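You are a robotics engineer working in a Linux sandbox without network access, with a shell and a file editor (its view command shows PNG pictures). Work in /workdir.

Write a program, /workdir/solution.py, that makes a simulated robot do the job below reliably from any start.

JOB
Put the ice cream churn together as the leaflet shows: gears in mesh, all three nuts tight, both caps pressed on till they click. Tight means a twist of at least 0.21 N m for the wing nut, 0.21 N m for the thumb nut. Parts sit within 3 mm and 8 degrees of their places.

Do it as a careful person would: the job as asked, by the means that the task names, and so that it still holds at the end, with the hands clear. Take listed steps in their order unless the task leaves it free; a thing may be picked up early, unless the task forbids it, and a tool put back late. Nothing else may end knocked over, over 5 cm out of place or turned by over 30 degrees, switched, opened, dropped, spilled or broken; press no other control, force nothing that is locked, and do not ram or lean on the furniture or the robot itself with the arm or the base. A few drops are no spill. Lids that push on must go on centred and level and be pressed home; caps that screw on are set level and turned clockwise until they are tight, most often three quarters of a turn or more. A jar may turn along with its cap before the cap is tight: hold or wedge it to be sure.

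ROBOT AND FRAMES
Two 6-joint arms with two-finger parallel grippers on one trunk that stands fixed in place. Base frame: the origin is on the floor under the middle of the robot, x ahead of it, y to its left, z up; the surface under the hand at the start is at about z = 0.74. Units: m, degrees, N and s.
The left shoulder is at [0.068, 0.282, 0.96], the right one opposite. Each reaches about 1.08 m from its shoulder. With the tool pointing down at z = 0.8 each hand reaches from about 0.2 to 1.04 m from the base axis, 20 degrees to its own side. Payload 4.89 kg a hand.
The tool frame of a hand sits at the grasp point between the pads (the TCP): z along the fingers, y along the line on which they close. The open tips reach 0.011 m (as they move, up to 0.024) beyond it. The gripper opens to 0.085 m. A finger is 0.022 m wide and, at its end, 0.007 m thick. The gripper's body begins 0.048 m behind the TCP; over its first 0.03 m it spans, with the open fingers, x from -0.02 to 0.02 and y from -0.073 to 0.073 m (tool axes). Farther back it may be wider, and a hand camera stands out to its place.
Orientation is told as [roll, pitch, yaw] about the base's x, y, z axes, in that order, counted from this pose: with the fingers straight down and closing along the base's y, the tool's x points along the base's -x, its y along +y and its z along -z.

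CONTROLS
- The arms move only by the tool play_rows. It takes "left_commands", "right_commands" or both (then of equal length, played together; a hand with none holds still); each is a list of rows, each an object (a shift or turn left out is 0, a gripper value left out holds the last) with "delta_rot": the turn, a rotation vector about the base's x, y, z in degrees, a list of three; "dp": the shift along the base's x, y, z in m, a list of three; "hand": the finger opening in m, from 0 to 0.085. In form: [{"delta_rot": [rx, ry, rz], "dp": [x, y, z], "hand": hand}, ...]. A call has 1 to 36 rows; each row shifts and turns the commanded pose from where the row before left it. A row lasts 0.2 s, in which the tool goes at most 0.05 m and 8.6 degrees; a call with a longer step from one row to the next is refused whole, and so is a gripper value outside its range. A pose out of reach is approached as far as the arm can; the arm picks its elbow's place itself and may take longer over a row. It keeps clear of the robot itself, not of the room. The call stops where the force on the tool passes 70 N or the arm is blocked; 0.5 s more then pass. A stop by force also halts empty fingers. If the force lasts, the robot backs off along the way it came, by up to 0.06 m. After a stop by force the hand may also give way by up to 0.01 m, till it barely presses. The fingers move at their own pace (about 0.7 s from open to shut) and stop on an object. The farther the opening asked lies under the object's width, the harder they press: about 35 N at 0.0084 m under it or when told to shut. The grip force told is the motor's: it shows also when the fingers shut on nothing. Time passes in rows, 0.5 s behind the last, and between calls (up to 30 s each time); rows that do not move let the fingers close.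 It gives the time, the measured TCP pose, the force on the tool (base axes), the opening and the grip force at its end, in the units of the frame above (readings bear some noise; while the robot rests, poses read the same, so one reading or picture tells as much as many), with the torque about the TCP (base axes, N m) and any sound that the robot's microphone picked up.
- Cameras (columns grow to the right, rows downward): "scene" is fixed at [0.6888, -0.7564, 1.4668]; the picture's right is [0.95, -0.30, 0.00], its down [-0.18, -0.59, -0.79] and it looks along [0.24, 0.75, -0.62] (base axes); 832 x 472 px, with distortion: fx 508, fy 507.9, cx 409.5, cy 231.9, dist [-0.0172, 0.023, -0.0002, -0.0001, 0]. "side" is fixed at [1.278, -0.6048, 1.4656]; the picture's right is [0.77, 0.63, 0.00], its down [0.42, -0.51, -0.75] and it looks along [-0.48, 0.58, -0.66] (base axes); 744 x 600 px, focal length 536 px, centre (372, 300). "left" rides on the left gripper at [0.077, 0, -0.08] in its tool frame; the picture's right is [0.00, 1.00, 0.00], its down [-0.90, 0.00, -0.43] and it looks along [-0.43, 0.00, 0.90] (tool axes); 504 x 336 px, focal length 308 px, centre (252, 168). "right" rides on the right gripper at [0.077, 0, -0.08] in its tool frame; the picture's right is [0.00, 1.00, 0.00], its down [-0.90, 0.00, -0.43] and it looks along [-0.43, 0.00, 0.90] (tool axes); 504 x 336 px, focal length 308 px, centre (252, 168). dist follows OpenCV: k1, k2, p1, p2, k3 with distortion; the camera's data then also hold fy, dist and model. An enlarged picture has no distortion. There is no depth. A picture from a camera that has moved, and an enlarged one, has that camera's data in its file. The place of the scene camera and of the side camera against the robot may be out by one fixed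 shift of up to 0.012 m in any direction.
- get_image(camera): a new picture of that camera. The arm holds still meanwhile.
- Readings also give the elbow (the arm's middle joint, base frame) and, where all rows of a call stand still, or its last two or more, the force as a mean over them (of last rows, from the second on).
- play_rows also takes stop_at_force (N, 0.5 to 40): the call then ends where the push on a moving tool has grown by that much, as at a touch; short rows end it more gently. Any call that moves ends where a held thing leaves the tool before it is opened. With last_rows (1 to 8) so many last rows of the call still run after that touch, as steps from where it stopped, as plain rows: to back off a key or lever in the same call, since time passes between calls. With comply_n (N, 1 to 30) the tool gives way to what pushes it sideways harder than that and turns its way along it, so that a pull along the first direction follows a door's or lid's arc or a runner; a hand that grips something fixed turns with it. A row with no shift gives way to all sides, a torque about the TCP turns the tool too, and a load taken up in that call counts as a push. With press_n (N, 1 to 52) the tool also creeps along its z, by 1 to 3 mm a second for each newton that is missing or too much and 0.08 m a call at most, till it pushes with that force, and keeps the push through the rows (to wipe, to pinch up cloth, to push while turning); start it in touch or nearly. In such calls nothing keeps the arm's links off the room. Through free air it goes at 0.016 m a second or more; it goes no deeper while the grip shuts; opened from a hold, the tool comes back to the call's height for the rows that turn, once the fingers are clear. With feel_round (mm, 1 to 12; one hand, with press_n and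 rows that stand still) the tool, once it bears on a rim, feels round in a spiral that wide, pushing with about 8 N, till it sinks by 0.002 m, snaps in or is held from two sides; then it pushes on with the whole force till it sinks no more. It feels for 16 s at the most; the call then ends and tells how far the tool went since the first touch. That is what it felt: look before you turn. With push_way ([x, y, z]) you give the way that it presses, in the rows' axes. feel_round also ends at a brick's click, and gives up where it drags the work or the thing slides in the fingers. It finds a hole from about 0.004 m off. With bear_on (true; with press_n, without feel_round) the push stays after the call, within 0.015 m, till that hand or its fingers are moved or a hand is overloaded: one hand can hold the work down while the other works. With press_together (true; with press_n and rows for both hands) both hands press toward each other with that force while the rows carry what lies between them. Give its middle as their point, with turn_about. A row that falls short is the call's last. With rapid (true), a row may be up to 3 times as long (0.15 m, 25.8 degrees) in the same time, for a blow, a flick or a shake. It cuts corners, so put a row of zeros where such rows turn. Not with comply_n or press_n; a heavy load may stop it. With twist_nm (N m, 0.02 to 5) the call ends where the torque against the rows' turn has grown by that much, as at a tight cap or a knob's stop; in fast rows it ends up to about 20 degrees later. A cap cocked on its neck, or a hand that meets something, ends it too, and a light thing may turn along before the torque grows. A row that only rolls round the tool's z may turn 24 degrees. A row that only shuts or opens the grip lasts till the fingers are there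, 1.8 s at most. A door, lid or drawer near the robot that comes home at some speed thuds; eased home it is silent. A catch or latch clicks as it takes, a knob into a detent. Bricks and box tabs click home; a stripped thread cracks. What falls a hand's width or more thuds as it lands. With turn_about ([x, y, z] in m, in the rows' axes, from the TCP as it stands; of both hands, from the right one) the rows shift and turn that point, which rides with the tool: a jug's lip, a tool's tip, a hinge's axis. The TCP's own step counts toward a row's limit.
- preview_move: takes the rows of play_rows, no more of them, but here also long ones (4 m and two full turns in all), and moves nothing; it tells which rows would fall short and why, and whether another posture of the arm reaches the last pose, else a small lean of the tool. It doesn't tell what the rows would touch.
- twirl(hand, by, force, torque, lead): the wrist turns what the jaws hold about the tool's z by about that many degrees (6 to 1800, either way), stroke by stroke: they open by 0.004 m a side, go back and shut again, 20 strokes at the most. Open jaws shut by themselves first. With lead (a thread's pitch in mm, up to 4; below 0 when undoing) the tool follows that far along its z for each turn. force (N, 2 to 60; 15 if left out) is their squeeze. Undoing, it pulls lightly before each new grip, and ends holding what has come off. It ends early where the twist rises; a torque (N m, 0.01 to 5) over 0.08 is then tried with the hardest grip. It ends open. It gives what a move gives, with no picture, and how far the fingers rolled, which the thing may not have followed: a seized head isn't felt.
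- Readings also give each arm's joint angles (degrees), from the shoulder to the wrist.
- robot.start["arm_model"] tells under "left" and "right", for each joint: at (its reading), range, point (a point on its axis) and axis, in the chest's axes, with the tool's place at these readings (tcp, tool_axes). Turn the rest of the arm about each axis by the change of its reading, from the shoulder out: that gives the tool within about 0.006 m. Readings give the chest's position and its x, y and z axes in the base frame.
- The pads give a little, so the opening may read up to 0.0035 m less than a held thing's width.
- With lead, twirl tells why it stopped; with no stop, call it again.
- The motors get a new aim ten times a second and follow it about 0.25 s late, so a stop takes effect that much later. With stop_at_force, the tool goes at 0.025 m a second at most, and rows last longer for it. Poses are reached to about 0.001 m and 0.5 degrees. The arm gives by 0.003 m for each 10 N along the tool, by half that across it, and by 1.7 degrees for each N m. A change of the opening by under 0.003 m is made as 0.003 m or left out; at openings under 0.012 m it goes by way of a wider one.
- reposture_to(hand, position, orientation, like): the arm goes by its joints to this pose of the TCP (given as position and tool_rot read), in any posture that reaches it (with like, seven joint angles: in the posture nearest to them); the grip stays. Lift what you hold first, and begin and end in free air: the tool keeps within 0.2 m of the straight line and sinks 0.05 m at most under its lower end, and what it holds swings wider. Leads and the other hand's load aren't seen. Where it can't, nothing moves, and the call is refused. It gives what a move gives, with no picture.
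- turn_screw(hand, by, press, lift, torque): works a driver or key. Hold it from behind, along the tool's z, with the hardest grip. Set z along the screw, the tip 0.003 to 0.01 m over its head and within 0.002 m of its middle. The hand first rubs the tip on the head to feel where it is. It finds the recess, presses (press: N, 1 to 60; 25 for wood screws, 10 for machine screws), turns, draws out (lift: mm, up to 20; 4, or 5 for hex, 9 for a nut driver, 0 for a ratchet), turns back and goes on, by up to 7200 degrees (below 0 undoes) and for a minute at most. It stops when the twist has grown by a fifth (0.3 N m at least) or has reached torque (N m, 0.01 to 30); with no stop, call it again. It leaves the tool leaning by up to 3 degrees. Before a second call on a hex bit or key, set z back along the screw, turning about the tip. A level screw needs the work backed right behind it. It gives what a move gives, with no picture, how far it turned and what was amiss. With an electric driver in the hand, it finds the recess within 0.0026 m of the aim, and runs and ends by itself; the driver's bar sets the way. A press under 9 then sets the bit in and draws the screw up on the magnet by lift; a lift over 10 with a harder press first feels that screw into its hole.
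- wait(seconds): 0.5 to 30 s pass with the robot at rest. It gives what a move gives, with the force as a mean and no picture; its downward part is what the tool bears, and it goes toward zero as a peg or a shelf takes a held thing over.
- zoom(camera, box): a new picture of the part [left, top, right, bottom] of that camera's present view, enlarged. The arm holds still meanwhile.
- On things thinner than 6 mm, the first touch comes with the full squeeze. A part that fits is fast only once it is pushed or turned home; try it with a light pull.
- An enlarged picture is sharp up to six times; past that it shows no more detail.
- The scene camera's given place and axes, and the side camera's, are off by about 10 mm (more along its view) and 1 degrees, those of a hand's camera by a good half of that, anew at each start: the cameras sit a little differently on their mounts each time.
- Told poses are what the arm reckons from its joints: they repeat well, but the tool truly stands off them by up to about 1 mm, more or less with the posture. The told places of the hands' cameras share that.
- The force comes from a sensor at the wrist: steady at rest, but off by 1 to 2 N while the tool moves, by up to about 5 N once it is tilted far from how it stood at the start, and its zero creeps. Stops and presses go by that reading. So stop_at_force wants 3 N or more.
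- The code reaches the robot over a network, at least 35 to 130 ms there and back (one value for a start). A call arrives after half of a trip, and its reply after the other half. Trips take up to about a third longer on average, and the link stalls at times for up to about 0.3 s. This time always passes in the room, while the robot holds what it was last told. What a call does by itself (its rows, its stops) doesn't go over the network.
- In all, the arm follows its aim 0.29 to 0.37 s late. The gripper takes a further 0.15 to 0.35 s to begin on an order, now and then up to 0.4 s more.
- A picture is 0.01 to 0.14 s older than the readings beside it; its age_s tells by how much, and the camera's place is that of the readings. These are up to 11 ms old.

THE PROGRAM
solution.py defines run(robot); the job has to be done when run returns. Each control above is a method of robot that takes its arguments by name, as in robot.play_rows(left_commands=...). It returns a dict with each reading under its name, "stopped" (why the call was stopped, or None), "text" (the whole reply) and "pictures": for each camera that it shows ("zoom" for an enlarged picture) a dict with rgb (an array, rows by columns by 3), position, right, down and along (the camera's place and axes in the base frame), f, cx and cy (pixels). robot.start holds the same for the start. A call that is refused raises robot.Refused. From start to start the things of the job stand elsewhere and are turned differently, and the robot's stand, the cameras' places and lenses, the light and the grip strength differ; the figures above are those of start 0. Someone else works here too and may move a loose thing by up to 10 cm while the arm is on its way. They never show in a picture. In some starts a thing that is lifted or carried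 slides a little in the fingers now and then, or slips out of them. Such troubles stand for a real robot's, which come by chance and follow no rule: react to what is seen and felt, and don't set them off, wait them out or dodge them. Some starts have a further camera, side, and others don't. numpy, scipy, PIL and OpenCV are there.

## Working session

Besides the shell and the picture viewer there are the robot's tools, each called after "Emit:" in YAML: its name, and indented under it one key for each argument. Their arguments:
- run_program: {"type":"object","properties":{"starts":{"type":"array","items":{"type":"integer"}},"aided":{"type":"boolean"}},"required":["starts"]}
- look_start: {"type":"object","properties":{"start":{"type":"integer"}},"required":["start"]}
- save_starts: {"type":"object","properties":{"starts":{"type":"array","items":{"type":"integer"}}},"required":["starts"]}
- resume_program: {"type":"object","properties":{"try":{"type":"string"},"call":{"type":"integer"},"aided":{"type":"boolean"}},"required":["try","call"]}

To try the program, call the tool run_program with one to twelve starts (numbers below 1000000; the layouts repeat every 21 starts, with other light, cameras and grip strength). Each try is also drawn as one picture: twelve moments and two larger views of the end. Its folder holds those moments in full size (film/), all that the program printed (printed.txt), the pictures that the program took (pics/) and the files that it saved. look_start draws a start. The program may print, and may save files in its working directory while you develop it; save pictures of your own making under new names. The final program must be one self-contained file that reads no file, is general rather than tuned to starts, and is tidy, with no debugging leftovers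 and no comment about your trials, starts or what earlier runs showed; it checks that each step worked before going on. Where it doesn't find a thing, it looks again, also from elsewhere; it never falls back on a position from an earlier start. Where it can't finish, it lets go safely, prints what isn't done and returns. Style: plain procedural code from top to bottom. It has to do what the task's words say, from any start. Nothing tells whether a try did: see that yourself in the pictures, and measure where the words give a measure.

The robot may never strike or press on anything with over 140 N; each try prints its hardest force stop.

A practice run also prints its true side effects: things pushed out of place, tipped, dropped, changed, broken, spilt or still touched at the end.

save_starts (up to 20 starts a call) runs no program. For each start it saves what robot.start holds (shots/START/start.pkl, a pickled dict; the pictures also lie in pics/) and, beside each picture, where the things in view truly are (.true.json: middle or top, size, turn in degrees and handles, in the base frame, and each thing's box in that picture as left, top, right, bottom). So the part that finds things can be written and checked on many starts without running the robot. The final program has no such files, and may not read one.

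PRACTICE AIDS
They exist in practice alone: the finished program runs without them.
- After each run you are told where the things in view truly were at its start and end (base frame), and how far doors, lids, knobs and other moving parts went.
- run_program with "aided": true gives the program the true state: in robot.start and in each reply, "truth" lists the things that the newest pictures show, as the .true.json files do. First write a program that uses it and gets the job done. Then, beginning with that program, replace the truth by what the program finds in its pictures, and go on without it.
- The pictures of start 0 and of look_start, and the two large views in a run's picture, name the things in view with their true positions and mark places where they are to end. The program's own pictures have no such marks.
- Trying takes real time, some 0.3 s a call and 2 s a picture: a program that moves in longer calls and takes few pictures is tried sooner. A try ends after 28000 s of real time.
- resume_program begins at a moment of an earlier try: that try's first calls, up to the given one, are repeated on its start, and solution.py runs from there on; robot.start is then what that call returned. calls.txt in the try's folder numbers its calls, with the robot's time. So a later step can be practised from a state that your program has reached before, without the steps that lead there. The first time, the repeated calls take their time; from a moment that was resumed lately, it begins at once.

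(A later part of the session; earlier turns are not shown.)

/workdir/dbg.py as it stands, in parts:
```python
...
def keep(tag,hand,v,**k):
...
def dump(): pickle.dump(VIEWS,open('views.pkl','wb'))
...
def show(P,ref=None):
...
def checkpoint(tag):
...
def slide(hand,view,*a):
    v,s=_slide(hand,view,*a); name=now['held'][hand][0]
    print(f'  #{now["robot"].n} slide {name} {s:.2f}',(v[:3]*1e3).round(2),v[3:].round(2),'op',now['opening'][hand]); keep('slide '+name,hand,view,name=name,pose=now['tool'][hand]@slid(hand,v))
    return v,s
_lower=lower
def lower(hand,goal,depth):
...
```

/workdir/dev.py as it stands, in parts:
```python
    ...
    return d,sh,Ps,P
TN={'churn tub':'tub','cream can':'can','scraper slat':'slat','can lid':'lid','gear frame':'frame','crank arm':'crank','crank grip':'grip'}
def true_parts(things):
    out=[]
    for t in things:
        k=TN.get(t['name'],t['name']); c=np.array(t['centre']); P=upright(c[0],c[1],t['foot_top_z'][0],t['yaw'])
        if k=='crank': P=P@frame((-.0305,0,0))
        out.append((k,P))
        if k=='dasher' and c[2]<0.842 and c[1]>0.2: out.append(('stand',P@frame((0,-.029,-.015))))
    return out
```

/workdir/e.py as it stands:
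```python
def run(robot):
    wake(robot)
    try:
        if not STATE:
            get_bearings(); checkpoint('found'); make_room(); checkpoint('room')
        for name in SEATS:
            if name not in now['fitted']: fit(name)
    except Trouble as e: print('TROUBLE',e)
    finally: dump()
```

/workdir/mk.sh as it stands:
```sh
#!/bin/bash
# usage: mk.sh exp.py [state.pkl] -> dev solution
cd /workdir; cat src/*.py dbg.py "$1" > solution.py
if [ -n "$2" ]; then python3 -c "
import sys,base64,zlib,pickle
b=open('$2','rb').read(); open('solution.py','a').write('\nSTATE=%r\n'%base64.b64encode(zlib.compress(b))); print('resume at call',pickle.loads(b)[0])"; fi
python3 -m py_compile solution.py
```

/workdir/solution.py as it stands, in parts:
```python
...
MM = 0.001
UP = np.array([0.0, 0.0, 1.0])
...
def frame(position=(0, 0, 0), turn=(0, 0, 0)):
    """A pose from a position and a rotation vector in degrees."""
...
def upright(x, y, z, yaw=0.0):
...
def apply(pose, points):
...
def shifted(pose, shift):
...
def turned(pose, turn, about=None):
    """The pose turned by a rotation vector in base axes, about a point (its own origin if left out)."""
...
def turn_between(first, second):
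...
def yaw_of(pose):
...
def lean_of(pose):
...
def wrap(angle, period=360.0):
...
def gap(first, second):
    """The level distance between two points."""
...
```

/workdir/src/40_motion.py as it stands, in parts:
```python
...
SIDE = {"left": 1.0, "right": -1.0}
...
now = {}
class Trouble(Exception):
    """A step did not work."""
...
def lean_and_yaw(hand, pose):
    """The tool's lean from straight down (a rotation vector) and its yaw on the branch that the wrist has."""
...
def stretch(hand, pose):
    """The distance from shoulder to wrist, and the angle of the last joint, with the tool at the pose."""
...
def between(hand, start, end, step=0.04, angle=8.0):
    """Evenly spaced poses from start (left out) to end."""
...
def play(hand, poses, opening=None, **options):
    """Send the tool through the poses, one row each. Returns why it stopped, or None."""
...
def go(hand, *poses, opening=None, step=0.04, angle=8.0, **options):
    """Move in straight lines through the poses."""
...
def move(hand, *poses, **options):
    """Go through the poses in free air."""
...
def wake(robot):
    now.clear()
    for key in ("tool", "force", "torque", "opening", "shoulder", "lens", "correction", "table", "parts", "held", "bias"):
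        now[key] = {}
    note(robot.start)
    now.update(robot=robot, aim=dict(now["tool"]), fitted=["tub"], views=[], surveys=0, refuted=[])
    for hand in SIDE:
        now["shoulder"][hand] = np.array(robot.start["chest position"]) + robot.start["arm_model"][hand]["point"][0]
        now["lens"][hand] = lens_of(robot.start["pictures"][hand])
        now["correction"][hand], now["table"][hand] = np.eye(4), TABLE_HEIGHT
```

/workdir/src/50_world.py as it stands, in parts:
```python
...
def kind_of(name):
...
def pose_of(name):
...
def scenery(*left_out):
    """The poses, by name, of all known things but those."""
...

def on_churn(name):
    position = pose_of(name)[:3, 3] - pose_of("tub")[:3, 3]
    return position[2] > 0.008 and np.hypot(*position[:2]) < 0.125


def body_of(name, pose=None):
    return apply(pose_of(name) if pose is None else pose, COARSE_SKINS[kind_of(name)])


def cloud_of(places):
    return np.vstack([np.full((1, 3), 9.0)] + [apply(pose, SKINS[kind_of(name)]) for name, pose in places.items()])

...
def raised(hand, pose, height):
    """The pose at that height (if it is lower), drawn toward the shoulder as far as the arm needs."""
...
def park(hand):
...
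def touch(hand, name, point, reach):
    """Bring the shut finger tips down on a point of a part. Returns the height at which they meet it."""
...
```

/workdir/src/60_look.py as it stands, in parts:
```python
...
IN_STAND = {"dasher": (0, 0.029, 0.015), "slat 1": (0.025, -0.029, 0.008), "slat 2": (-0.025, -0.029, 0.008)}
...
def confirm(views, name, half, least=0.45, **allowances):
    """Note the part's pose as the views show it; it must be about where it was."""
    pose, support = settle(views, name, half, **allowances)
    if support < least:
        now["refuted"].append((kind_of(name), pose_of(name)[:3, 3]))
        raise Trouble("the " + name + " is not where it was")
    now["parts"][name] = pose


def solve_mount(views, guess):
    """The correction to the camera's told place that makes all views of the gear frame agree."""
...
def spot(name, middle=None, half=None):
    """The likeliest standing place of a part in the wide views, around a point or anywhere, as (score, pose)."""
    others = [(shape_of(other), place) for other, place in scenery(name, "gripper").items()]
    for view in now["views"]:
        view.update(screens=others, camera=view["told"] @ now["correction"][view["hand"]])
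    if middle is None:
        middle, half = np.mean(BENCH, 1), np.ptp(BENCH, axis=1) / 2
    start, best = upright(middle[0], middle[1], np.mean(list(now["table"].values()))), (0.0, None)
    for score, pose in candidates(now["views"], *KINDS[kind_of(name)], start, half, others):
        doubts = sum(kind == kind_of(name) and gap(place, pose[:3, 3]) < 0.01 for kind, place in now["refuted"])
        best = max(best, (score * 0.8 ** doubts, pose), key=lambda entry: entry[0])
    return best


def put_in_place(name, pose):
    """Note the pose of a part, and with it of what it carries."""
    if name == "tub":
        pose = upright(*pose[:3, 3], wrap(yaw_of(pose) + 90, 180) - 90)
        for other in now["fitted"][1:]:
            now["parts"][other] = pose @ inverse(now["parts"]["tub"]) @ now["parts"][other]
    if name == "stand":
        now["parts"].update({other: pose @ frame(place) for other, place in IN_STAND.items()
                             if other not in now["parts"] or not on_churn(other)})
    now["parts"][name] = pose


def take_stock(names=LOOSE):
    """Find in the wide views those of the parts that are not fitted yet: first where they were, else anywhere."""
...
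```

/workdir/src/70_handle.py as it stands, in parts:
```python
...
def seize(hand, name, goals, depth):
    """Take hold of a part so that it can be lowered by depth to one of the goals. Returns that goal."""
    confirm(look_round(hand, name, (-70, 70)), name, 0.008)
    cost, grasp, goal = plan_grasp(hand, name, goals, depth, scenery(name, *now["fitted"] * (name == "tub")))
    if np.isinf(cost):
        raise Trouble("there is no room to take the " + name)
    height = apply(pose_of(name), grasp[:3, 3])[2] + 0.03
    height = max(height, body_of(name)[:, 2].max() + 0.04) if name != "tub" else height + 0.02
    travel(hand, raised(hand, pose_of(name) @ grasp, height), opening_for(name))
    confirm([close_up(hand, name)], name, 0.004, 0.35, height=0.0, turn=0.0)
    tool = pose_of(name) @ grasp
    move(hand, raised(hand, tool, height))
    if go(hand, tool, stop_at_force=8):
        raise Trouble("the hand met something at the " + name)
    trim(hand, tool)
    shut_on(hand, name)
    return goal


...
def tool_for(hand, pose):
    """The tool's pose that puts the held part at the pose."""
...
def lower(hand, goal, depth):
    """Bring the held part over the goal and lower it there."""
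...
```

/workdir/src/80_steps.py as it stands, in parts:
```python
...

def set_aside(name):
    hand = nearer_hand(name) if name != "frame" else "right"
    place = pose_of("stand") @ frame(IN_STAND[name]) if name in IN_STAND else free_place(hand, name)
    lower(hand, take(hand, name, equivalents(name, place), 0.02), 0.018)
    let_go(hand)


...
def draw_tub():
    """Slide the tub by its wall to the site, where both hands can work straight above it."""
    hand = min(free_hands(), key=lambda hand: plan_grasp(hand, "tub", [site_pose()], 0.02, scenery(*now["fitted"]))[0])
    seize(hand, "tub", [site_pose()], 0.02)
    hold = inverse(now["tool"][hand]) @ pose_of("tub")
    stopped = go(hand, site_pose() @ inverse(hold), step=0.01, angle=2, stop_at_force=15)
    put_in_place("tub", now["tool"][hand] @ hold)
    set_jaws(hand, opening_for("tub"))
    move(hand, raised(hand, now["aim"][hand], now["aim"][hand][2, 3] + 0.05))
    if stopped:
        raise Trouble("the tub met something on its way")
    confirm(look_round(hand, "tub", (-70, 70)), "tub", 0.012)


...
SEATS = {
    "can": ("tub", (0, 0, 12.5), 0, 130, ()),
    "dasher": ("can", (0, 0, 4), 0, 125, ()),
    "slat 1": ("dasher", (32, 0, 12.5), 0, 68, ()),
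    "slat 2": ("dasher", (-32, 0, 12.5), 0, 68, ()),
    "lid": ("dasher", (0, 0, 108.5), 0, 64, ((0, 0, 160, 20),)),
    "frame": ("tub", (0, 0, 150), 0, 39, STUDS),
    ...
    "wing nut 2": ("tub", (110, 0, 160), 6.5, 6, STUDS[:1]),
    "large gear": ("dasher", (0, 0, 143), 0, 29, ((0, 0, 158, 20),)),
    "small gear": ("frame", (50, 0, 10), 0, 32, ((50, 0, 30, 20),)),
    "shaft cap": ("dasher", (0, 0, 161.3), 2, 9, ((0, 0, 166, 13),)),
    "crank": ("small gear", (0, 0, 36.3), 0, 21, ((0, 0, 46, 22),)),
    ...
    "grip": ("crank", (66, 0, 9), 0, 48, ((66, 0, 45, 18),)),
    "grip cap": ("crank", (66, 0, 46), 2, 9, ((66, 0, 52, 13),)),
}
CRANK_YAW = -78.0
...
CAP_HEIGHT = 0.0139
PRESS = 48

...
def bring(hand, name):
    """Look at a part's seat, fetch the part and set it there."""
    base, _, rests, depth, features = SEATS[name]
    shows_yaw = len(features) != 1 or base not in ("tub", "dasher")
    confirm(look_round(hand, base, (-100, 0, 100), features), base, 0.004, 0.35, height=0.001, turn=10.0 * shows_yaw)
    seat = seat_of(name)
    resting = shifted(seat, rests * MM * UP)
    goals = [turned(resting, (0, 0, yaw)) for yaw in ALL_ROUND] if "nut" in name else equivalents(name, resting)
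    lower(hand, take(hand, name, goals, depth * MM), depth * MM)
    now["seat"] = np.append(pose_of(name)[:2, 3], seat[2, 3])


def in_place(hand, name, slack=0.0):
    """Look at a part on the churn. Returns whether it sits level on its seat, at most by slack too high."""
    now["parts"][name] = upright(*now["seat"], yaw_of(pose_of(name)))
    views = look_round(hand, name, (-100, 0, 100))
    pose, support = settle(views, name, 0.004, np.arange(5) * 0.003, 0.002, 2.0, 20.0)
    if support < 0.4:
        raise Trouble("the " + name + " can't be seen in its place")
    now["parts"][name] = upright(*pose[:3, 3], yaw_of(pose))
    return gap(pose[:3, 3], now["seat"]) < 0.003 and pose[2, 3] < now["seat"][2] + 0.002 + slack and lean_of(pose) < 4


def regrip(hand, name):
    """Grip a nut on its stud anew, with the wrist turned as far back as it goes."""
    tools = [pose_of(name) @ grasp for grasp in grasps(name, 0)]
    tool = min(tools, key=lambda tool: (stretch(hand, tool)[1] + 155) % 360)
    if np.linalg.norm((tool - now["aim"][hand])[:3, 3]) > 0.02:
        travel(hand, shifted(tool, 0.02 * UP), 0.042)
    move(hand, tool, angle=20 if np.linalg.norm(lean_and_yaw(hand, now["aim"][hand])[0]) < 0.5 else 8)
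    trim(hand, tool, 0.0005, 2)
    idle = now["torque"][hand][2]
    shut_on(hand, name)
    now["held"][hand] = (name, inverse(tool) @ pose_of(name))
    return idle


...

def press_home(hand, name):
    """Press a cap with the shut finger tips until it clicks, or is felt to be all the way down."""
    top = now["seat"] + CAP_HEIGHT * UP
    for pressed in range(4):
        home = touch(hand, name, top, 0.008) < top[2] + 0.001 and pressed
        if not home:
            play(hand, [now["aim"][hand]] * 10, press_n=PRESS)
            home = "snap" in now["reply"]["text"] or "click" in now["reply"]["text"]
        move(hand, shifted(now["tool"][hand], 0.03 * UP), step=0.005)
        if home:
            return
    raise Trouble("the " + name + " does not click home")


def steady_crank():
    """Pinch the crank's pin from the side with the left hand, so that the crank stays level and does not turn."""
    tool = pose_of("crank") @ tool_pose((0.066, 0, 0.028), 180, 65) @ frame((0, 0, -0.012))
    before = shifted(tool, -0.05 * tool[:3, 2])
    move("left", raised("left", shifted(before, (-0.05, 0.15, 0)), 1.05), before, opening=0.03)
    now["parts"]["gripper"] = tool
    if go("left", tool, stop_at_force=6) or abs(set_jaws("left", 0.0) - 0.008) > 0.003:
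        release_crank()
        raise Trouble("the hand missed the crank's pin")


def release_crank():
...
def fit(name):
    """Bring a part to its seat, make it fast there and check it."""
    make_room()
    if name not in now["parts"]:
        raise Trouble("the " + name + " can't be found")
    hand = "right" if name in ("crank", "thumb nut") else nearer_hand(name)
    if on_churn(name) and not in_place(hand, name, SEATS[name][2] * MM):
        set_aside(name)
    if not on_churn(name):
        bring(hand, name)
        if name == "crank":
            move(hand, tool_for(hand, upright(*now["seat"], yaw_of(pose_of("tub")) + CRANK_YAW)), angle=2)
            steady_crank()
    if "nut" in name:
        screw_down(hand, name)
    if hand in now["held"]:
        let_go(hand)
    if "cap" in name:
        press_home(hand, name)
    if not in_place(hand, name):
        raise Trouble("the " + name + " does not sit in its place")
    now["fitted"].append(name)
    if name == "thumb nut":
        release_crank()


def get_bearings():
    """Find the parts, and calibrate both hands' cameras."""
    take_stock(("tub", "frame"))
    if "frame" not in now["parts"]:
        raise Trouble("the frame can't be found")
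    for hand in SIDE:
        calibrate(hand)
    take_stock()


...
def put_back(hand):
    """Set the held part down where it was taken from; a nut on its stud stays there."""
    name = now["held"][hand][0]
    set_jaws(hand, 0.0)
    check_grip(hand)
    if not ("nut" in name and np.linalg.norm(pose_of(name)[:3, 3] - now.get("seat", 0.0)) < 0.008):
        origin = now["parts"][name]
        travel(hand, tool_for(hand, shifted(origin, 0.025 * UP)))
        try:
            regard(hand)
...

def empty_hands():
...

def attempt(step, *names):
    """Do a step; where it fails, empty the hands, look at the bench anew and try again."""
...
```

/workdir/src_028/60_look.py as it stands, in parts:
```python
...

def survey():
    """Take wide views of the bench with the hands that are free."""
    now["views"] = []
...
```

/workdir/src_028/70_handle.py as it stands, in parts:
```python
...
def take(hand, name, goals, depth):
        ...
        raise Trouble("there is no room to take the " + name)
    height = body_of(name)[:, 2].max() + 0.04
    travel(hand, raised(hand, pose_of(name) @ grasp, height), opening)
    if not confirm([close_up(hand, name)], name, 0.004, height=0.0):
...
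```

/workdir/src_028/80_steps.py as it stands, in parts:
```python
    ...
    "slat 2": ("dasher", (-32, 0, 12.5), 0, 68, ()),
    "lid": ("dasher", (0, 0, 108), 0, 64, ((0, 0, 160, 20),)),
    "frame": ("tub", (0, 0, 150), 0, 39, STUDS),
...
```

```bash
cd /workdir; python3 - <<'EOF'
def sub(p,*pairs):
    s=open(p).read()
    for a,b in pairs:
        assert s.count(a)==1,(p,a,s.count(a)); s=s.replace(a,b)
    open(p,'w').write(s)
sub('src/50_world.py',('''def on_churn(name):
    position = pose_of(name)[:3, 3] - pose_of("tub")[:3, 3]
    return position[2] > 0.008 and np.hypot(*position[:2]) < 0.125
''','''def on_churn(name):
    if name not in now["parts"] or "tub" not in now["parts"]:
        return False
    position = pose_of(name)[:3, 3] - pose_of("tub")[:3, 3]
    return position[2] > 0.008 and np.hypot(*position[:2]) < 0.125


def with_load(name):
    """The part, and if it is the tub, all that it carries."""
    return [name] + [other for other in now["parts"] if name == "tub" and on_churn(other)]
'''))
sub('src/60_look.py',('scenery(name, "gripper").items()','scenery(*with_load(name), "gripper").items()'),
('for other in now["fitted"][1:]:','for other in with_load(name)[1:]:'),
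('''        now["parts"].update({other: pose @ frame(place) for other, place in IN_STAND.items()
                             if other not in now["parts"] or not on_churn(other)})''','''        now["parts"].update({other: pose @ frame(place) for other, place in IN_STAND.items() if not on_churn(other)})'''),
('''    now["parts"][name] = pose


def solve_mount''','''    now["parts"][name] = pose


def solve_mount'''))
sub('src/70_handle.py',('scenery(name, *now["fitted"] * (name == "tub"))','scenery(*with_load(name))'),
('''    height = apply(pose_of(name), grasp[:3, 3])[2] + 0.03
    height = max(height, body_of(name)[:, 2].max() + 0.04) if name != "tub" else height + 0.02
''','''    height = body_of(name)[:, 2].max() + 0.04
'''),
('''    move(hand, raised(hand, tool, height))
    if go(''','''    move(hand, raised(hand, tool, height), shifted(tool, 0.025 * UP))
    if go('''))
s=open('src/80_steps.py').read()
a=s.index('def press_home('); b=s.index('def steady_crank(')
s=s[:a]+'''def press_home(hand, name):
    """Press a cap with the shut finger tips, and once more if it does not click."""
    for _ in range(2):
        touch(hand, name, now["seat"] + CAP_HEIGHT * UP, 0.008)
        play(hand, [now["aim"][hand]] * 10, press_n=PRESS)
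        clicked = "heard" in now["reply"]["text"]
        move(hand, shifted(now["tool"][hand], 0.03 * UP), step=0.005)
        if clicked:
            break


'''+s[b:]
a=s.index('def attempt(')
s=s[:a]+'''def refit(name):
    """After trouble with a part: empty the hands, look at the bench anew, and fit the part."""
    empty_hands()
    survey(name)
    take_stock()
    fit(name)


def withdraw():
    empty_hands()
    if "gripper" in now["parts"]:
        release_crank()
    for hand in SIDE:
        park(hand)


def attempt(step, remedy, *names):
    """Do a step, and its remedy a few times over where it fails. Returns whether it got done."""
    for action in [step] + [remedy] * 5:
        try:
            action(*names)
            return True
        except (Trouble, now["robot"].Refused) as trouble:
            print("Trouble:", trouble)
    return False


def run(robot):
    wake(robot)
    if attempt(get_bearings, get_bearings):
        for name in SEATS:
            if not attempt(fit, refit, name):
                break
    attempt(withdraw, withdraw)
    left = [name for name in SEATS if name not in now["fitted"]]
    print("Not done: " + ", ".join(left) if left else "The churn is put together.")
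'''
open('src/80_steps.py','w').write(s)
sub('src/80_steps.py',('''    take_stock(("tub", "frame"))''','''    survey()
    take_stock(("tub", "frame"))'''),
('scenery(*now["fitted"]))[0])','scenery(*with_load("tub")))[0])'),
('(0, 0, 108.5)','(0, 0, 108)'),('("dasher", (0, 0, 143), 0','("dasher", (0, 0, 143.5), 0'),('161.3), 2','161.8), 1.5'),('(66, 0, 46), 2,','(66, 0, 46), 1.5,'),
('PRESS = 48','PRESS = 50'),
('''    lower(hand, take(hand, name, goals, depth * MM), depth * MM)
    now["seat"] = np.append(pose_of(name)[:2, 3], seat[2, 3])
''','''    now["seat"] = seat[:3, 3]
    lower(hand, take(hand, name, goals, depth * MM), depth * MM)
'''),
('now["seat"]) < 0.003 and','now["seat"]) < 0.004 and'),
('''    move(hand, tool, angle=20 if np.linalg.norm(lean_and_yaw(hand, now["aim"][hand])[0]) < 0.5 else 8)
''','''    level = min(tools, key=lambda tool: np.linalg.norm(turn_between(now["aim"][hand], tool)))
    if play(hand, between(hand, now["aim"][hand], level) + between(hand, level, tool, angle=21)):
        raise Trouble("the hand met something at the " + name)
'''),
('''        set_aside(name)
    if not on_churn(name):''','''        if name == "crank" and "gripper" in now["parts"]:
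            release_crank()
        set_aside(name)
    if not on_churn(name):'''),
('''            move(hand, tool_for(hand, upright(*now["seat"], yaw_of(pose_of("tub")) + CRANK_YAW)), angle=2)
''','''            swing = wrap(yaw_of(pose_of("tub")) + CRANK_YAW - yaw_of(pose_of(name)))
            move(hand, turned(now["aim"][hand], (0, 0, swing), now["seat"]), angle=2)
'''),
('now.get("seat", 0.0)','now["seat"]'))
sub('src/40_motion.py',('surveys=0, refuted=[])','surveys=0, refuted=[], seat=np.zeros(3))'))

s=open('dbg.py').read()
a=s.index('_lower=lower')
s=s[:a]+'''TN={'churn tub':'tub','cream can':'can','scraper slat':'slat','can lid':'lid','gear frame':'frame','crank arm':'crank','crank grip':'grip'}
def truth(name,tag):
    T=[t for t in now['robot'].truth or [] if TN.get(t['name'],t['name'])==kind_of(name)]
    if not T or name not in now['parts']: return
    P=pose_of(name); t=min(T,key=lambda t:gap(t['centre'],P[:3,3])); b=body_of(name,np.eye(4)); mid=apply(P,(b.min(0)+b.max(0))/2)
    print(f'   TRUTH {tag} {name} off',((np.array(t['centre'])-mid)*1e3).round(1),'tilt',t.get('tilt'),'yaw',t.get('yaw'),'est',show(P))
_regard=regard
def regard(hand):
    name,hold=now['held'][hand]
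    try: _regard(hand)
    finally:
        if hand in now['held']:
            if now['held'][hand][1] is not hold: print('  SLID',name,show(now['held'][hand][1],hold))
            truth(name,'regard')
_take=take
def take(hand,name,*a):
    g=_take(hand,name,*a); print(f'  #{now["robot"].n} took',name,hand,'tilt',round(180-lean_of(now['tool'][hand])),'roll',round(stretch(hand,now['tool'][hand])[1]),'op',now['opening'][hand],'N',now['reply'][hand+'_gripper_force']); return g
_peck=peck
def peck(hand,goal,*a):
    n=now['robot'].n; r=_peck(hand,goal,*a); print('  pecked',now['held'][hand][0],show(pose_of(now['held'][hand][0]),goal),'calls',now['robot'].n-n); return r
_spot=spot
def spot(name,*a):
    s,p=_spot(name,*a); print('  spot',name,len(a),round(s,2),None if p is None else [*(p[:2,3]*1e3).round().astype(int).tolist(),round(yaw_of(p))]); return s,p
_calibrate=calibrate
def calibrate(h):
    _calibrate(h); print('  calib',h,show(now['correction'][h]),'table',round(now['table'][h]*1e3,2),'seen',round(now['parts']['frame'][2,3]*1e3,2))
_survey=survey
def survey(*a):
    _survey(*a)
    for v in now['views']: keep('survey',v['hand'],v)
    for t in (now['robot'].get_image(camera='scene').get('truth') or []) if a and now['robot'].truth else []:
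        print('   truth',t['name'],t['centre'],t['tilt'],t['yaw'])
_get_bearings=get_bearings
def get_bearings():
    if not STATE: _get_bearings(); checkpoint('found')
_fit=fit
def fit(name):
    if name in now['fitted']: return
    _fit(name); print('  fitted',name,show(pose_of(name),pose_of('tub'))); truth(name,'fitted'); checkpoint(name)
    if name==STOP_AFTER: raise SystemExit
_run=run; STOP_AFTER=None
def run(robot):
    try: _run(robot)
    except SystemExit: pass
    finally: dump()
'''
open('dbg.py','w').write(s)
EOF
echo "" > e.py; ./mk.sh e.py; python3 -c "
import pickle,json,glob
print(open(glob.glob('shots/0/pics/*scene.true.json')[0]).read()[:900])"; grep -n "SystemExit" dbg.py; python3 -m pyflakes solution.py 2>/dev/null | head
```

```text
{"time_s": 0.0, "things": [{"name": "churn tub", "centre": [0.899, 0.031, 0.826], "size": [0.248, 0.19, 0.172], "yaw": -92.0, "tilt": 0, "foot_top_z": [0.74, 0.912], "box": [340, 175, 436, 298]}, {"name": "cream can", "centre": [0.916, 0.267, 0.799], "size": [0.096, 0.096, 0.118], "yaw": -94.0, "tilt": 0, "foot_top_z": [0.74, 0.858], "box": [348, 157, 389, 203]}, {"name": "dasher", "centre": [0.944, 0.412, 0.84], "size": [0.084, 0.016, 0.171], "yaw": -102.0, "tilt": 0, "foot_top_z": [0.755, 0.926], "box": [362, 113, 369, 158]}, {"name": "scraper slat", "centre": [0.891, 0.449, 0.793], "size": [0.014, 0.006, 0.09], "yaw": -102.0, "tilt": 0, "foot_top_z": [0.748, 0.838], "box": [342, 140, 347, 167]}, {"name": "scraper slat", "centre": [0.881, 0.4, 0.793], "size": [0.014, 0.006, 0.09], "yaw": -102.0, "tilt": 0, "foot_top_z": [0.748, 0.838], "box": [342, 149, 347, 177]}, {"name": "can lid", 
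97:    if name==STOP_AFTER: raise SystemExit
101:    except SystemExit: pass
```

```bash
cd /workdir; python3 - <<'EOF'
s=open('dbg.py').read()
s=s.replace('''    return v,s
TN''','''    if not a[0].any(): truth(name,'take')
    return v,s
TN''')
open('dbg.py','w').write(s)
EOF
echo "STOP_AFTER='slat 1'" > e.py; ./mk.sh e.py
```

```text
(no output)
```

Emit:
run_program:
  starts: [1,2,3]
  aided: true

```text
start 1: the program ran to its end; ended at 669 s after 323 calls; force stops 0; side effects: none; picture: runs/029_start1/film.png
truly, at the start (base frame, m): churn tub middle [0.906, 0.04, 0.826], turned -91.0 degrees; cream can middle [0.926, 0.258, 0.799], turned -82.0 degrees; dasher middle [0.953, 0.405, 0.84], turned -88.0 degrees; scraper slat middle [0.893, 0.428, 0.793], turned -88.0 degrees; scraper slat middle [0.894, 0.378, 0.793], turned -88.0 degrees; can lid middle [0.733, 0.234, 0.752], turned -91.0 degrees; gear frame middle [0.7, 0.003, 0.761], turned -107.0 degrees; large gear middle [0.957, -0.162, 0.749], turned -94.0 degrees; small gear middle [0.945, -0.282, 0.768], turned -71.0 degrees; crank arm middle [0.875, -0.222, 0.768], turned -103.0 degrees; crank grip middle [0.897, -0.38, 0.758], turned -64.0 degrees; wing nut middle [0.83, 0.323, 0.75], turned -96.0 degrees; wing nut middle [0.835, 0.375, 0.75], turned -98.0 degrees; shaft cap middle [0.705, -0.194, 0.747], turned -129.0 degrees; thumb nut middle [0.843, -0.134, 0.748], turned -87.0 degrees; grip cap middle [0.704, -0.275, 0.747], turned -123.0 degrees
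truly, at the end (base frame, m): churn tub middle [0.723, 0.009, 0.826], turned -91.0 degrees; cream can middle [0.722, 0.008, 0.811], turned -115.0 degrees; dasher middle [0.722, 0.009, 0.842], turned -91.0 degrees; scraper slat middle [0.893, 0.428, 0.793], turned -88.0 degrees; scraper slat middle [0.721, -0.024, 0.815], turned 89.0 degrees; can lid middle [0.733, 0.234, 0.752], turned -91.0 degrees; gear frame middle [0.785, -0.326, 0.761], turned 90.0 degrees; large gear middle [0.957, -0.162, 0.749], turned -94.0 degrees; small gear middle [0.945, -0.282, 0.768], turned -71.0 degrees; crank arm middle [0.875, -0.222, 0.768], turned -103.0 degrees; crank grip middle [0.897, -0.38, 0.758], turned -64.0 degrees; wing nut middle [0.83, 0.323, 0.75], turned -96.0 degrees; wing nut middle [0.835, 0.375, 0.75], turned -98.0 degrees; shaft cap middle [0.705, -0.194, 0.747], turned -129.0 degrees; thumb nut middle [0.843, -0.134, 0.748], turned -87.0 degrees; grip cap middle [0.704, -0.275, 0.747], turned -123.0 degrees
eam can [0.722, 0.008, 0.811] 0 -115.0
   truth dasher [0.722, 0.009, 0.842] 0 -91.0
   truth scraper slat [0.893, 0.428, 0.793] 0 -88.0
   truth scraper slat [0.894, 0.378, 0.793] 0 -88.0
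   truth can lid [0.733, 0.234, 0.752] 0 -91.0
   truth gear frame [0.785, -0.326, 0.761] 0 90.0
   truth large gear [0.957, -0.162, 0.749] 0 -94.0
   truth small gear [0.945, -0.282, 0.768] 0 -71.0
   truth crank arm [0.875, -0.222, 0.768] 0 -103.0
   truth crank grip [0.897, -0.38, 0.758] 0 -64.0
   truth wing nut [0.83, 0.323, 0.75] 0 -96.0
   truth wing nut [0.835, 0.375, 0.75] 0 -98.0
   truth shaft cap [0.705, -0.194, 0.747] 0 -129.0
   truth thumb nut [0.843, -0.134, 0.748] 0 -87.0
   truth grip cap [0.704, -0.275, 0.747] 0 -123.0
  spot tub 2 0.64 [722, 9, 90]
  spot frame 2 0.74 [785, -326, 90]
  spot stand 2 0.87 [922, 403, -88]
  spot lid 2 0.68 [732, 233, 0]
  spot crank 2 0.82 [882, -192, -103]
  spot small gear 2 0.8 [945, -282, 19]
  spot large gear 2 0.84 [957, -162, -4]
  spot shaft cap 2 0.78 [705, -195, 0]
  spot grip cap 2 0.7 [704, -276, 0]
  spot grip 2 0.82 [898, -380, 0]
  spot thumb nut 2 0.84 [843, -134, 0]
  spot wing nut 1 2 0.65 [829, 322, 84]
  spot wing nut 2 2 0.63 [834, 374, 81]
  #295 settle3 dasher 0.75 [721.2   8.  757.4] yaw -90.9 lean [0. 0.] moved [-0.2 -0.   0.2] -0.2
  #299 settle2 slat 1 0.52 [893.7 377.3 748.3] yaw -88.8 lean [0. 0.] moved [-0.7  0.2  0.1] -0.8
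  #301 settle1 slat 1 0.59 [893.4 377.2 748.3] yaw -88.8 lean [0. 0.] moved [-0.3 -0.2  0. ] 0.0
  #308 slide slat 1 0.83 [0.09 0.03 0.12] [-0.    0.11  0.  ] op 0.0059
   TRUTH take slat 1 off [ 1.1  1.7 -0.3] tilt 0 yaw -89.0 est [892.9 376.3 748.3] yaw -89.0 lean [0. 0.]
  #309 took slat 1 left tilt 0 roll -85 op 0.0059 N 25.4
  #311 slide slat 1 0.71 [-0.3   0.09 -0.55] [-0.03  0.01 -0.01] op 0.0059
  SLID slat 1 [-0.5 -0.1  0.7] yaw 0.0 lean [-0.   0.1]
   TRUTH regard slat 1 off [ 0.5 -0.2 -0.6] tilt 0 yaw 90.0 est [721.6 -25.8 841.6] yaw 89.4 lean [ 0. -0.]
  #315 play_ {'stop_at_force': 4} l 654.4 [0.7204, -0.0204, 0.8679] [0.3, 0.1, -91.0] F [0.0, -0.7, 0.1] T [0.08, -0.01, 0.0] op 0.0059 25.6 the force
  pecked slat 1 [ 0.2 -0.3  1.2] yaw -0.2 lean [-0. -0.] calls 4
  #323 settle3 slat 1 0.69 [720.4 -24.4 770.1] yaw 89.0 lean [-0.1  0.1] moved [-0.3 -0.5  0.2] 0.1
  fitted slat 1 [33.3 -1.6 29.9] yaw 179.5 lean [0. 0.]
   TRUTH fitted slat 1 off [ 0.6  0.4 -0.1] tilt 0 yaw 89.0 est [720.4 -24.4 770.1] yaw 89.0 lean [0. 0.]
CHECK slat 1 call 323 t 669.0 real 637

start 2: the program ran to its end; ended at 396 s after 199 calls; force stops 0; side effects: none; picture: runs/029_start2/film.png
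truly, at the start (base frame, m): churn tub middle [0.874, 0.031, 0.826], turned -91.0 degrees; cream can middle [0.952, 0.239, 0.799], turned -72.0 degrees; dasher middle [0.966, 0.418, 0.84], turned -98.0 degrees; scraper slat middle [0.91, 0.451, 0.793], turned -98.0 degrees; scraper slat middle [0.903, 0.401, 0.793], turned -98.0 degrees; can lid middle [0.747, 0.234, 0.752], turned -77.0 degrees; gear frame middle [0.712, -0.028, 0.761], turned -81.0 degrees; large gear middle [0.952, -0.215, 0.749], turned -124.0 degrees; small gear middle [0.958, -0.318, 0.768], turned -73.0 degrees; crank arm middle [0.858, -0.238, 0.768], turned -64.0 degrees; crank grip middle [0.872, -0.333, 0.758], turned -87.0 degrees; wing nut middle [0.767, 0.375, 0.75], turned -105.0 degrees; wing nut middle [0.697, 0.411, 0.75], turned -70.0 degrees; shaft cap middle [0.786, -0.24, 0.747], turned -57.0 degrees; thumb nut middle [0.833, -0.136, 0.748], turned -75.0 degrees; grip cap middle [0.781, -0.314, 0.747], turned -70.0 degrees
truly, at the end (base frame, m): churn tub middle [0.722, 0.013, 0.826], turned -89.0 degrees; cream can middle [0.722, 0.014, 0.811], turned -116.0 degrees; dasher middle [0.722, 0.014, 0.842], turned -89.0 degrees; scraper slat middle [0.91, 0.451, 0.793], turned -98.0 degrees; scraper slat middle [0.723, -0.018, 0.815], turned 91.0 degrees; can lid middle [0.747, 0.234, 0.752], turned -77.0 degrees; gear frame middle [0.686, -0.325, 0.761], turned 90.0 degrees; large gear middle [0.952, -0.215, 0.749], turned -124.0 degrees; small gear middle [0.958, -0.318, 0.768], turned -73.0 degrees; crank arm middle [0.858, -0.238, 0.768], turned -64.0 degrees; crank grip middle [0.872, -0.333, 0.758], turned -87.0 degrees; wing nut middle [0.767, 0.375, 0.75], turned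 -105.0 degrees; wing nut middle [0.697, 0.411, 0.75], turned -70.0 degrees; shaft cap middle [0.786, -0.24, 0.747], turned -57.0 degrees; thumb nut middle [0.833, -0.136, 0.748], turned -75.0 degrees; grip cap middle [0.781, -0.314, 0.747], turned -70.0 degrees
CHECK can call 133 t 276.0 real 329
  #139 settle3 can 0.95 [721.9  13.4 753.6] yaw -44.0 lean [0. 0.] moved [ 0.2 -0.2 -0.1] 0.0
  #143 settle2 dasher 0.92 [965.6 417.9 756.2] yaw -98.1 lean [0. 0.] moved [ 0.6 -0.3  0.5] -0.1
  #145 settle1 dasher 0.92 [965.7 418.2 756.2] yaw -98.1 lean [0. 0.] moved [0.1 0.3 0. ] 0.0
  #152 slide dasher 0.97 [-0.21  0.02  0.06] [ 0.03  0.15 -0.01] op 0.0099
   TRUTH take dasher off [-0.6  0.  -1.8] tilt 0 yaw -98.0 est [965.6 418.  756.2] yaw -98.0 lean [-0. -0.]
  #153 took dasher left tilt 8 roll 17 op 0.0099 N 29.5
  #155 slide dasher 0.96 [ 0.03 -0.02 -0.08] [-0.   -0.1  -0.01] op 0.0099
   TRUTH regard dasher off [ 0.7 -0.4 -1.1] tilt 0 yaw -89.0 est [721.7  12.  886.5] yaw -89.1 lean [-0.3  0.4]
  #158 play_ {'stop_at_force': 4} l 320.3 [0.7214, 0.0136, 0.8952] [0.2, -7.7, 0.6] F [-0.1, 0.1, 0.7] T [0.01, -0.02, 0.0] op 0.0099 29.8 the force
  pecked dasher [-0.8  0.1  0.4] yaw -0.1 lean [-0.1  0.1] calls 3
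  #166 settle3 dasher 0.91 [721.7  14.  758.6] yaw -89.2 lean [-0. -0.] moved [-0.2  0.5  1.1] -0.0
  fitted dasher [-0.4  0.3 17.8] yaw -0.1 lean [0. 0.]
   TRUTH fitted dasher off [ 0.3  0.  -2.3] tilt 0 yaw -89.0 est [721.7  14.  758.6] yaw -89.2 lean [0. 0.]
CHECK dasher call 166 t 335.0 real 370
  #172 settle3 dasher 0.91 [721.7  14.3 758.5] yaw -89.2 lean [0. 0.] moved [-0.   0.3 -0.2] 0.0
  #176 settle2 slat 1 0.63 [902.6 401.3 749.1] yaw -97.0 lean [0. 0.] moved [-1.5 -0.2  0.4] 1.0
  #178 settle1 slat 1 0.70 [902.7 401.5 749.1] yaw -97.0 lean [0. 0.] moved [0.2 0.2 0. ] 0.0
  #185 slide slat 1 0.73 [ 0.07  0.01 -0.08] [-0.02  0.02 -0.01] op 0.0061
   TRUTH take slat 1 off [ 0.5 -0.6 -1.1] tilt 0 yaw -96.0 est [902.5 401.6 749.1] yaw -96.5 lean [ 0. -0.]
  #186 took slat 1 left tilt 0 roll -76 op 0.0061 N 28.4
  #188 slide slat 1 0.72 [-0.13 -0.   -0.25] [-0.02  0.39 -0.03] op 0.0061
   TRUTH regard slat 1 off [ 0.2  0.3 -1.3] tilt 1 yaw 91.0 est [723.1 -19.2 843.3] yaw 90.9 lean [ 0.1 -0.4]
  #191 play_ {'stop_at_force': 4} l 382.2 [0.7216, -0.0144, 0.8693] [0.8, -0.1, -89.3] F [-0.2, -0.3, 0.9] T [0.03, -0.07, 0.0] op 0.0061 28.5 the force
  pecked slat 1 [-0.2 -0.7 -0.1] yaw 0.0 lean [-0.4 -0.1] calls 3
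  #199 settle3 slat 1 0.77 [722.4 -18.2 771.4] yaw 90.2 lean [-0.1 -0. ] moved [ 0.2 -0.4  0.4] -0.6
  fitted slat 1 [31.7  0.4 30.5] yaw 179.3 lean [0. 0.]
   TRUTH fitted slat 1 off [ 0.6  0.2 -1.4] tilt 0 yaw 91.0 est [722.4 -18.2 771.4] yaw 90.2 lean [0. 0.]
CHECK slat 1 call 199 t 395.5 real 416

start 3: the program ran to its end; ended at 388 s after 198 calls; force stops 0; side effects: none; picture: runs/029_start3/film.png
truly, at the start (base frame, m): churn tub middle [0.871, 0.033, 0.826], turned -88.0 degrees; cream can middle [1.037, 0.151, 0.799], turned -96.0 degrees; dasher middle [1.004, 0.364, 0.84], turned -95.0 degrees; scraper slat middle [0.947, 0.394, 0.793], turned -95.0 degrees; scraper slat middle [0.942, 0.345, 0.793], turned -95.0 degrees; can lid middle [0.819, 0.255, 0.752], turned -91.0 degrees; gear frame middle [0.696, 0.001, 0.761], turned -79.0 degrees; large gear middle [0.95, -0.162, 0.749], turned -79.0 degrees; small gear middle [0.959, -0.256, 0.768], turned -74.0 degrees; crank arm middle [0.861, -0.234, 0.768], turned -73.0 degrees; crank grip middle [0.848, -0.385, 0.758], turned -125.0 degrees; wing nut middle [0.723, 0.326, 0.75], turned -117.0 degrees; wing nut middle [0.744, 0.391, 0.75], turned -85.0 degrees; shaft cap middle [0.67, -0.156, 0.747], turned -81.0 degrees; thumb nut middle [0.771, -0.162, 0.748], turned -108.0 degrees; grip cap middle [0.764, -0.259, 0.747], turned -121.0 degrees
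truly, at the end (base frame, m): churn tub middle [0.722, 0.016, 0.826], turned -87.0 degrees; cream can middle [0.721, 0.016, 0.811], turned -92.0 degrees; dasher middle [0.721, 0.015, 0.842], turned -88.0 degrees; scraper slat middle [0.947, 0.394, 0.793], turned -95.0 degrees; scraper slat middle [0.722, -0.017, 0.815], turned 93.0 degrees; can lid middle [0.819, 0.255, 0.752], turned -91.0 degrees; gear frame middle [0.685, -0.35, 0.761], turned 90.0 degrees; large gear middle [0.95, -0.162, 0.749], turned -79.0 degrees; small gear middle [0.959, -0.256, 0.768], turned -74.0 degrees; crank arm middle [0.861, -0.234, 0.768], turned -73.0 degrees; crank grip middle [0.848, -0.385, 0.758], turned -125.0 degrees; wing nut middle [0.723, 0.326, 0.75], turned -117.0 degrees; wing nut middle [0.744, 0.391, 0.75], turned -85.0 degrees; shaft cap middle [0.67, -0.156, 0.747], turned -81.0 degrees; thumb nut middle [0.771, -0.162, 0.748], turned -108.0 degrees; grip cap middle [0.764, -0.259, 0.747], turned -121.0 degrees
an call 130 t 267.6 real 327
  #136 settle3 can 0.92 [719.9  16.6 751.8] yaw 3.1 lean [0. 0.] moved [ 0.   0.2 -0.1] 0.0
  #140 settle2 dasher 0.87 [1003.7  364.2  754.8] yaw -95.1 lean [0. 0.] moved [ 2.1  0.3 -0.3] -0.1
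  #142 settle1 dasher 0.87 [1003.5  364.8  754.8] yaw -95.1 lean [0. 0.] moved [-0.2  0.5  0. ] 0.0
  #149 slide dasher 0.90 [-0.22  0.03  0.48] [ 0.03  0.08 -0.02] op 0.0099
   TRUTH take dasher off [ 1.7 -1.  -0.4] tilt 0 yaw -95.0 est [1003.3  365.   754.8] yaw -95.0 lean [-0.  0.]
  #150 took dasher left tilt 16 roll 26 op 0.0099 N 25.8
  #152 slide dasher 0.88 [-0.09  0.07  0.63] [ 0.05 -0.11  0.08] op 0.0099
   TRUTH regard dasher off [ 1.2 -0.8 -0.3] tilt 0 yaw -87.0 est [719.6  15.5 884.7] yaw -86.8 lean [-0.2  0.1]
  #156 play_ {'stop_at_force': 4} l 311.9 [0.7168, 0.0165, 0.8951] [0.2, -16.3, -12.4] F [-0.2, 0.3, 1.1] T [-0.13, -0.12, 0.01] op 0.0099 25.9 the force
  pecked dasher [0.6 1.5 1. ] yaw -0.1 lean [ 0.4 -0. ] calls 4
  #164 settle3 dasher 0.88 [720.3  15.9 756.6] yaw -87.5 lean [-0.1  0.2] moved [ 0.4 -0.7  0.9] -0.3
  fitted dasher [-0.  -0.8 17.5] yaw -0.5 lean [0. 0.]
   TRUTH fitted dasher off [ 1.7  0.1 -0.3] tilt 0 yaw -87.0 est [720.3  15.9 756.6] yaw -87.5 lean [0. 0.]
CHECK dasher call 164 t 327.0 real 369
  #170 settle3 dasher 0.83 [720.7  16.1 756.7] yaw -87.5 lean [0. 0.] moved [0.4 0.2 0.1] 0.0
  #174 settle2 slat 1 0.53 [941.8 345.3 747.9] yaw -95.2 lean [0. 0.] moved [ 0.2  1.2 -0.2] -0.2
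  #176 settle1 slat 1 0.75 [941.7 344.1 747.9] yaw -95.2 lean [0. 0.] moved [-0.  -1.2  0. ] 0.0
  #183 slide slat 1 0.85 [-0.12  0.05  0.15] [-0.    0.22  0.01] op 0.006
   TRUTH take slat 1 off [0.9 1.  0.1] tilt 0 yaw -95.0 est [941.1 344.  747.9] yaw -95.7 lean [ 0. -0.]
  #184 took slat 1 left tilt 0 roll -81 op 0.006 N 24.5
  #186 slide slat 1 0.74 [-0.34  0.11 -0.14] [-0.03  0.31 -0.  ] op 0.006
   TRUTH regard slat 1 off [ 0.3 -0.9  0.5] tilt 0 yaw 93.0 est [720.8 -18.1 841.5] yaw 92.3 lean [ 0.  -0.1]
  #190 play_ {'stop_at_force': 4} l 373.6 [0.7221, -0.0131, 0.8675] [-0.2, 0.0, -87.4] F [0.1, 0.2, 0.5] T [-0.04, -0.04, 0.01] op 0.006 24.8 the force
  pecked slat 1 [-0.2 -0.2  0.7] yaw -0.2 lean [-0.1 -0. ] calls 4
  #198 settle3 slat 1 0.76 [721.3 -16.2 769.2] yaw 92.4 lean [0.1 0.2] moved [-0.7 -0.4 -0. ] 0.2
  fitted slat 1 [32.1 -1.4 30. ] yaw 179.5 lean [0. 0.]
   TRUTH fitted slat 1 off [ 0.7 -0.8  0.8] tilt 0 yaw 93.0 est [721.3 -16.2 769.2] yaw 92.4 lean [0. 0.]
CHECK slat 1 call 198 t 387.9 real 415
```

```bash
cd /workdir; ls runs | tail -3
```

```text
029_start1
029_start2
029_start3
```

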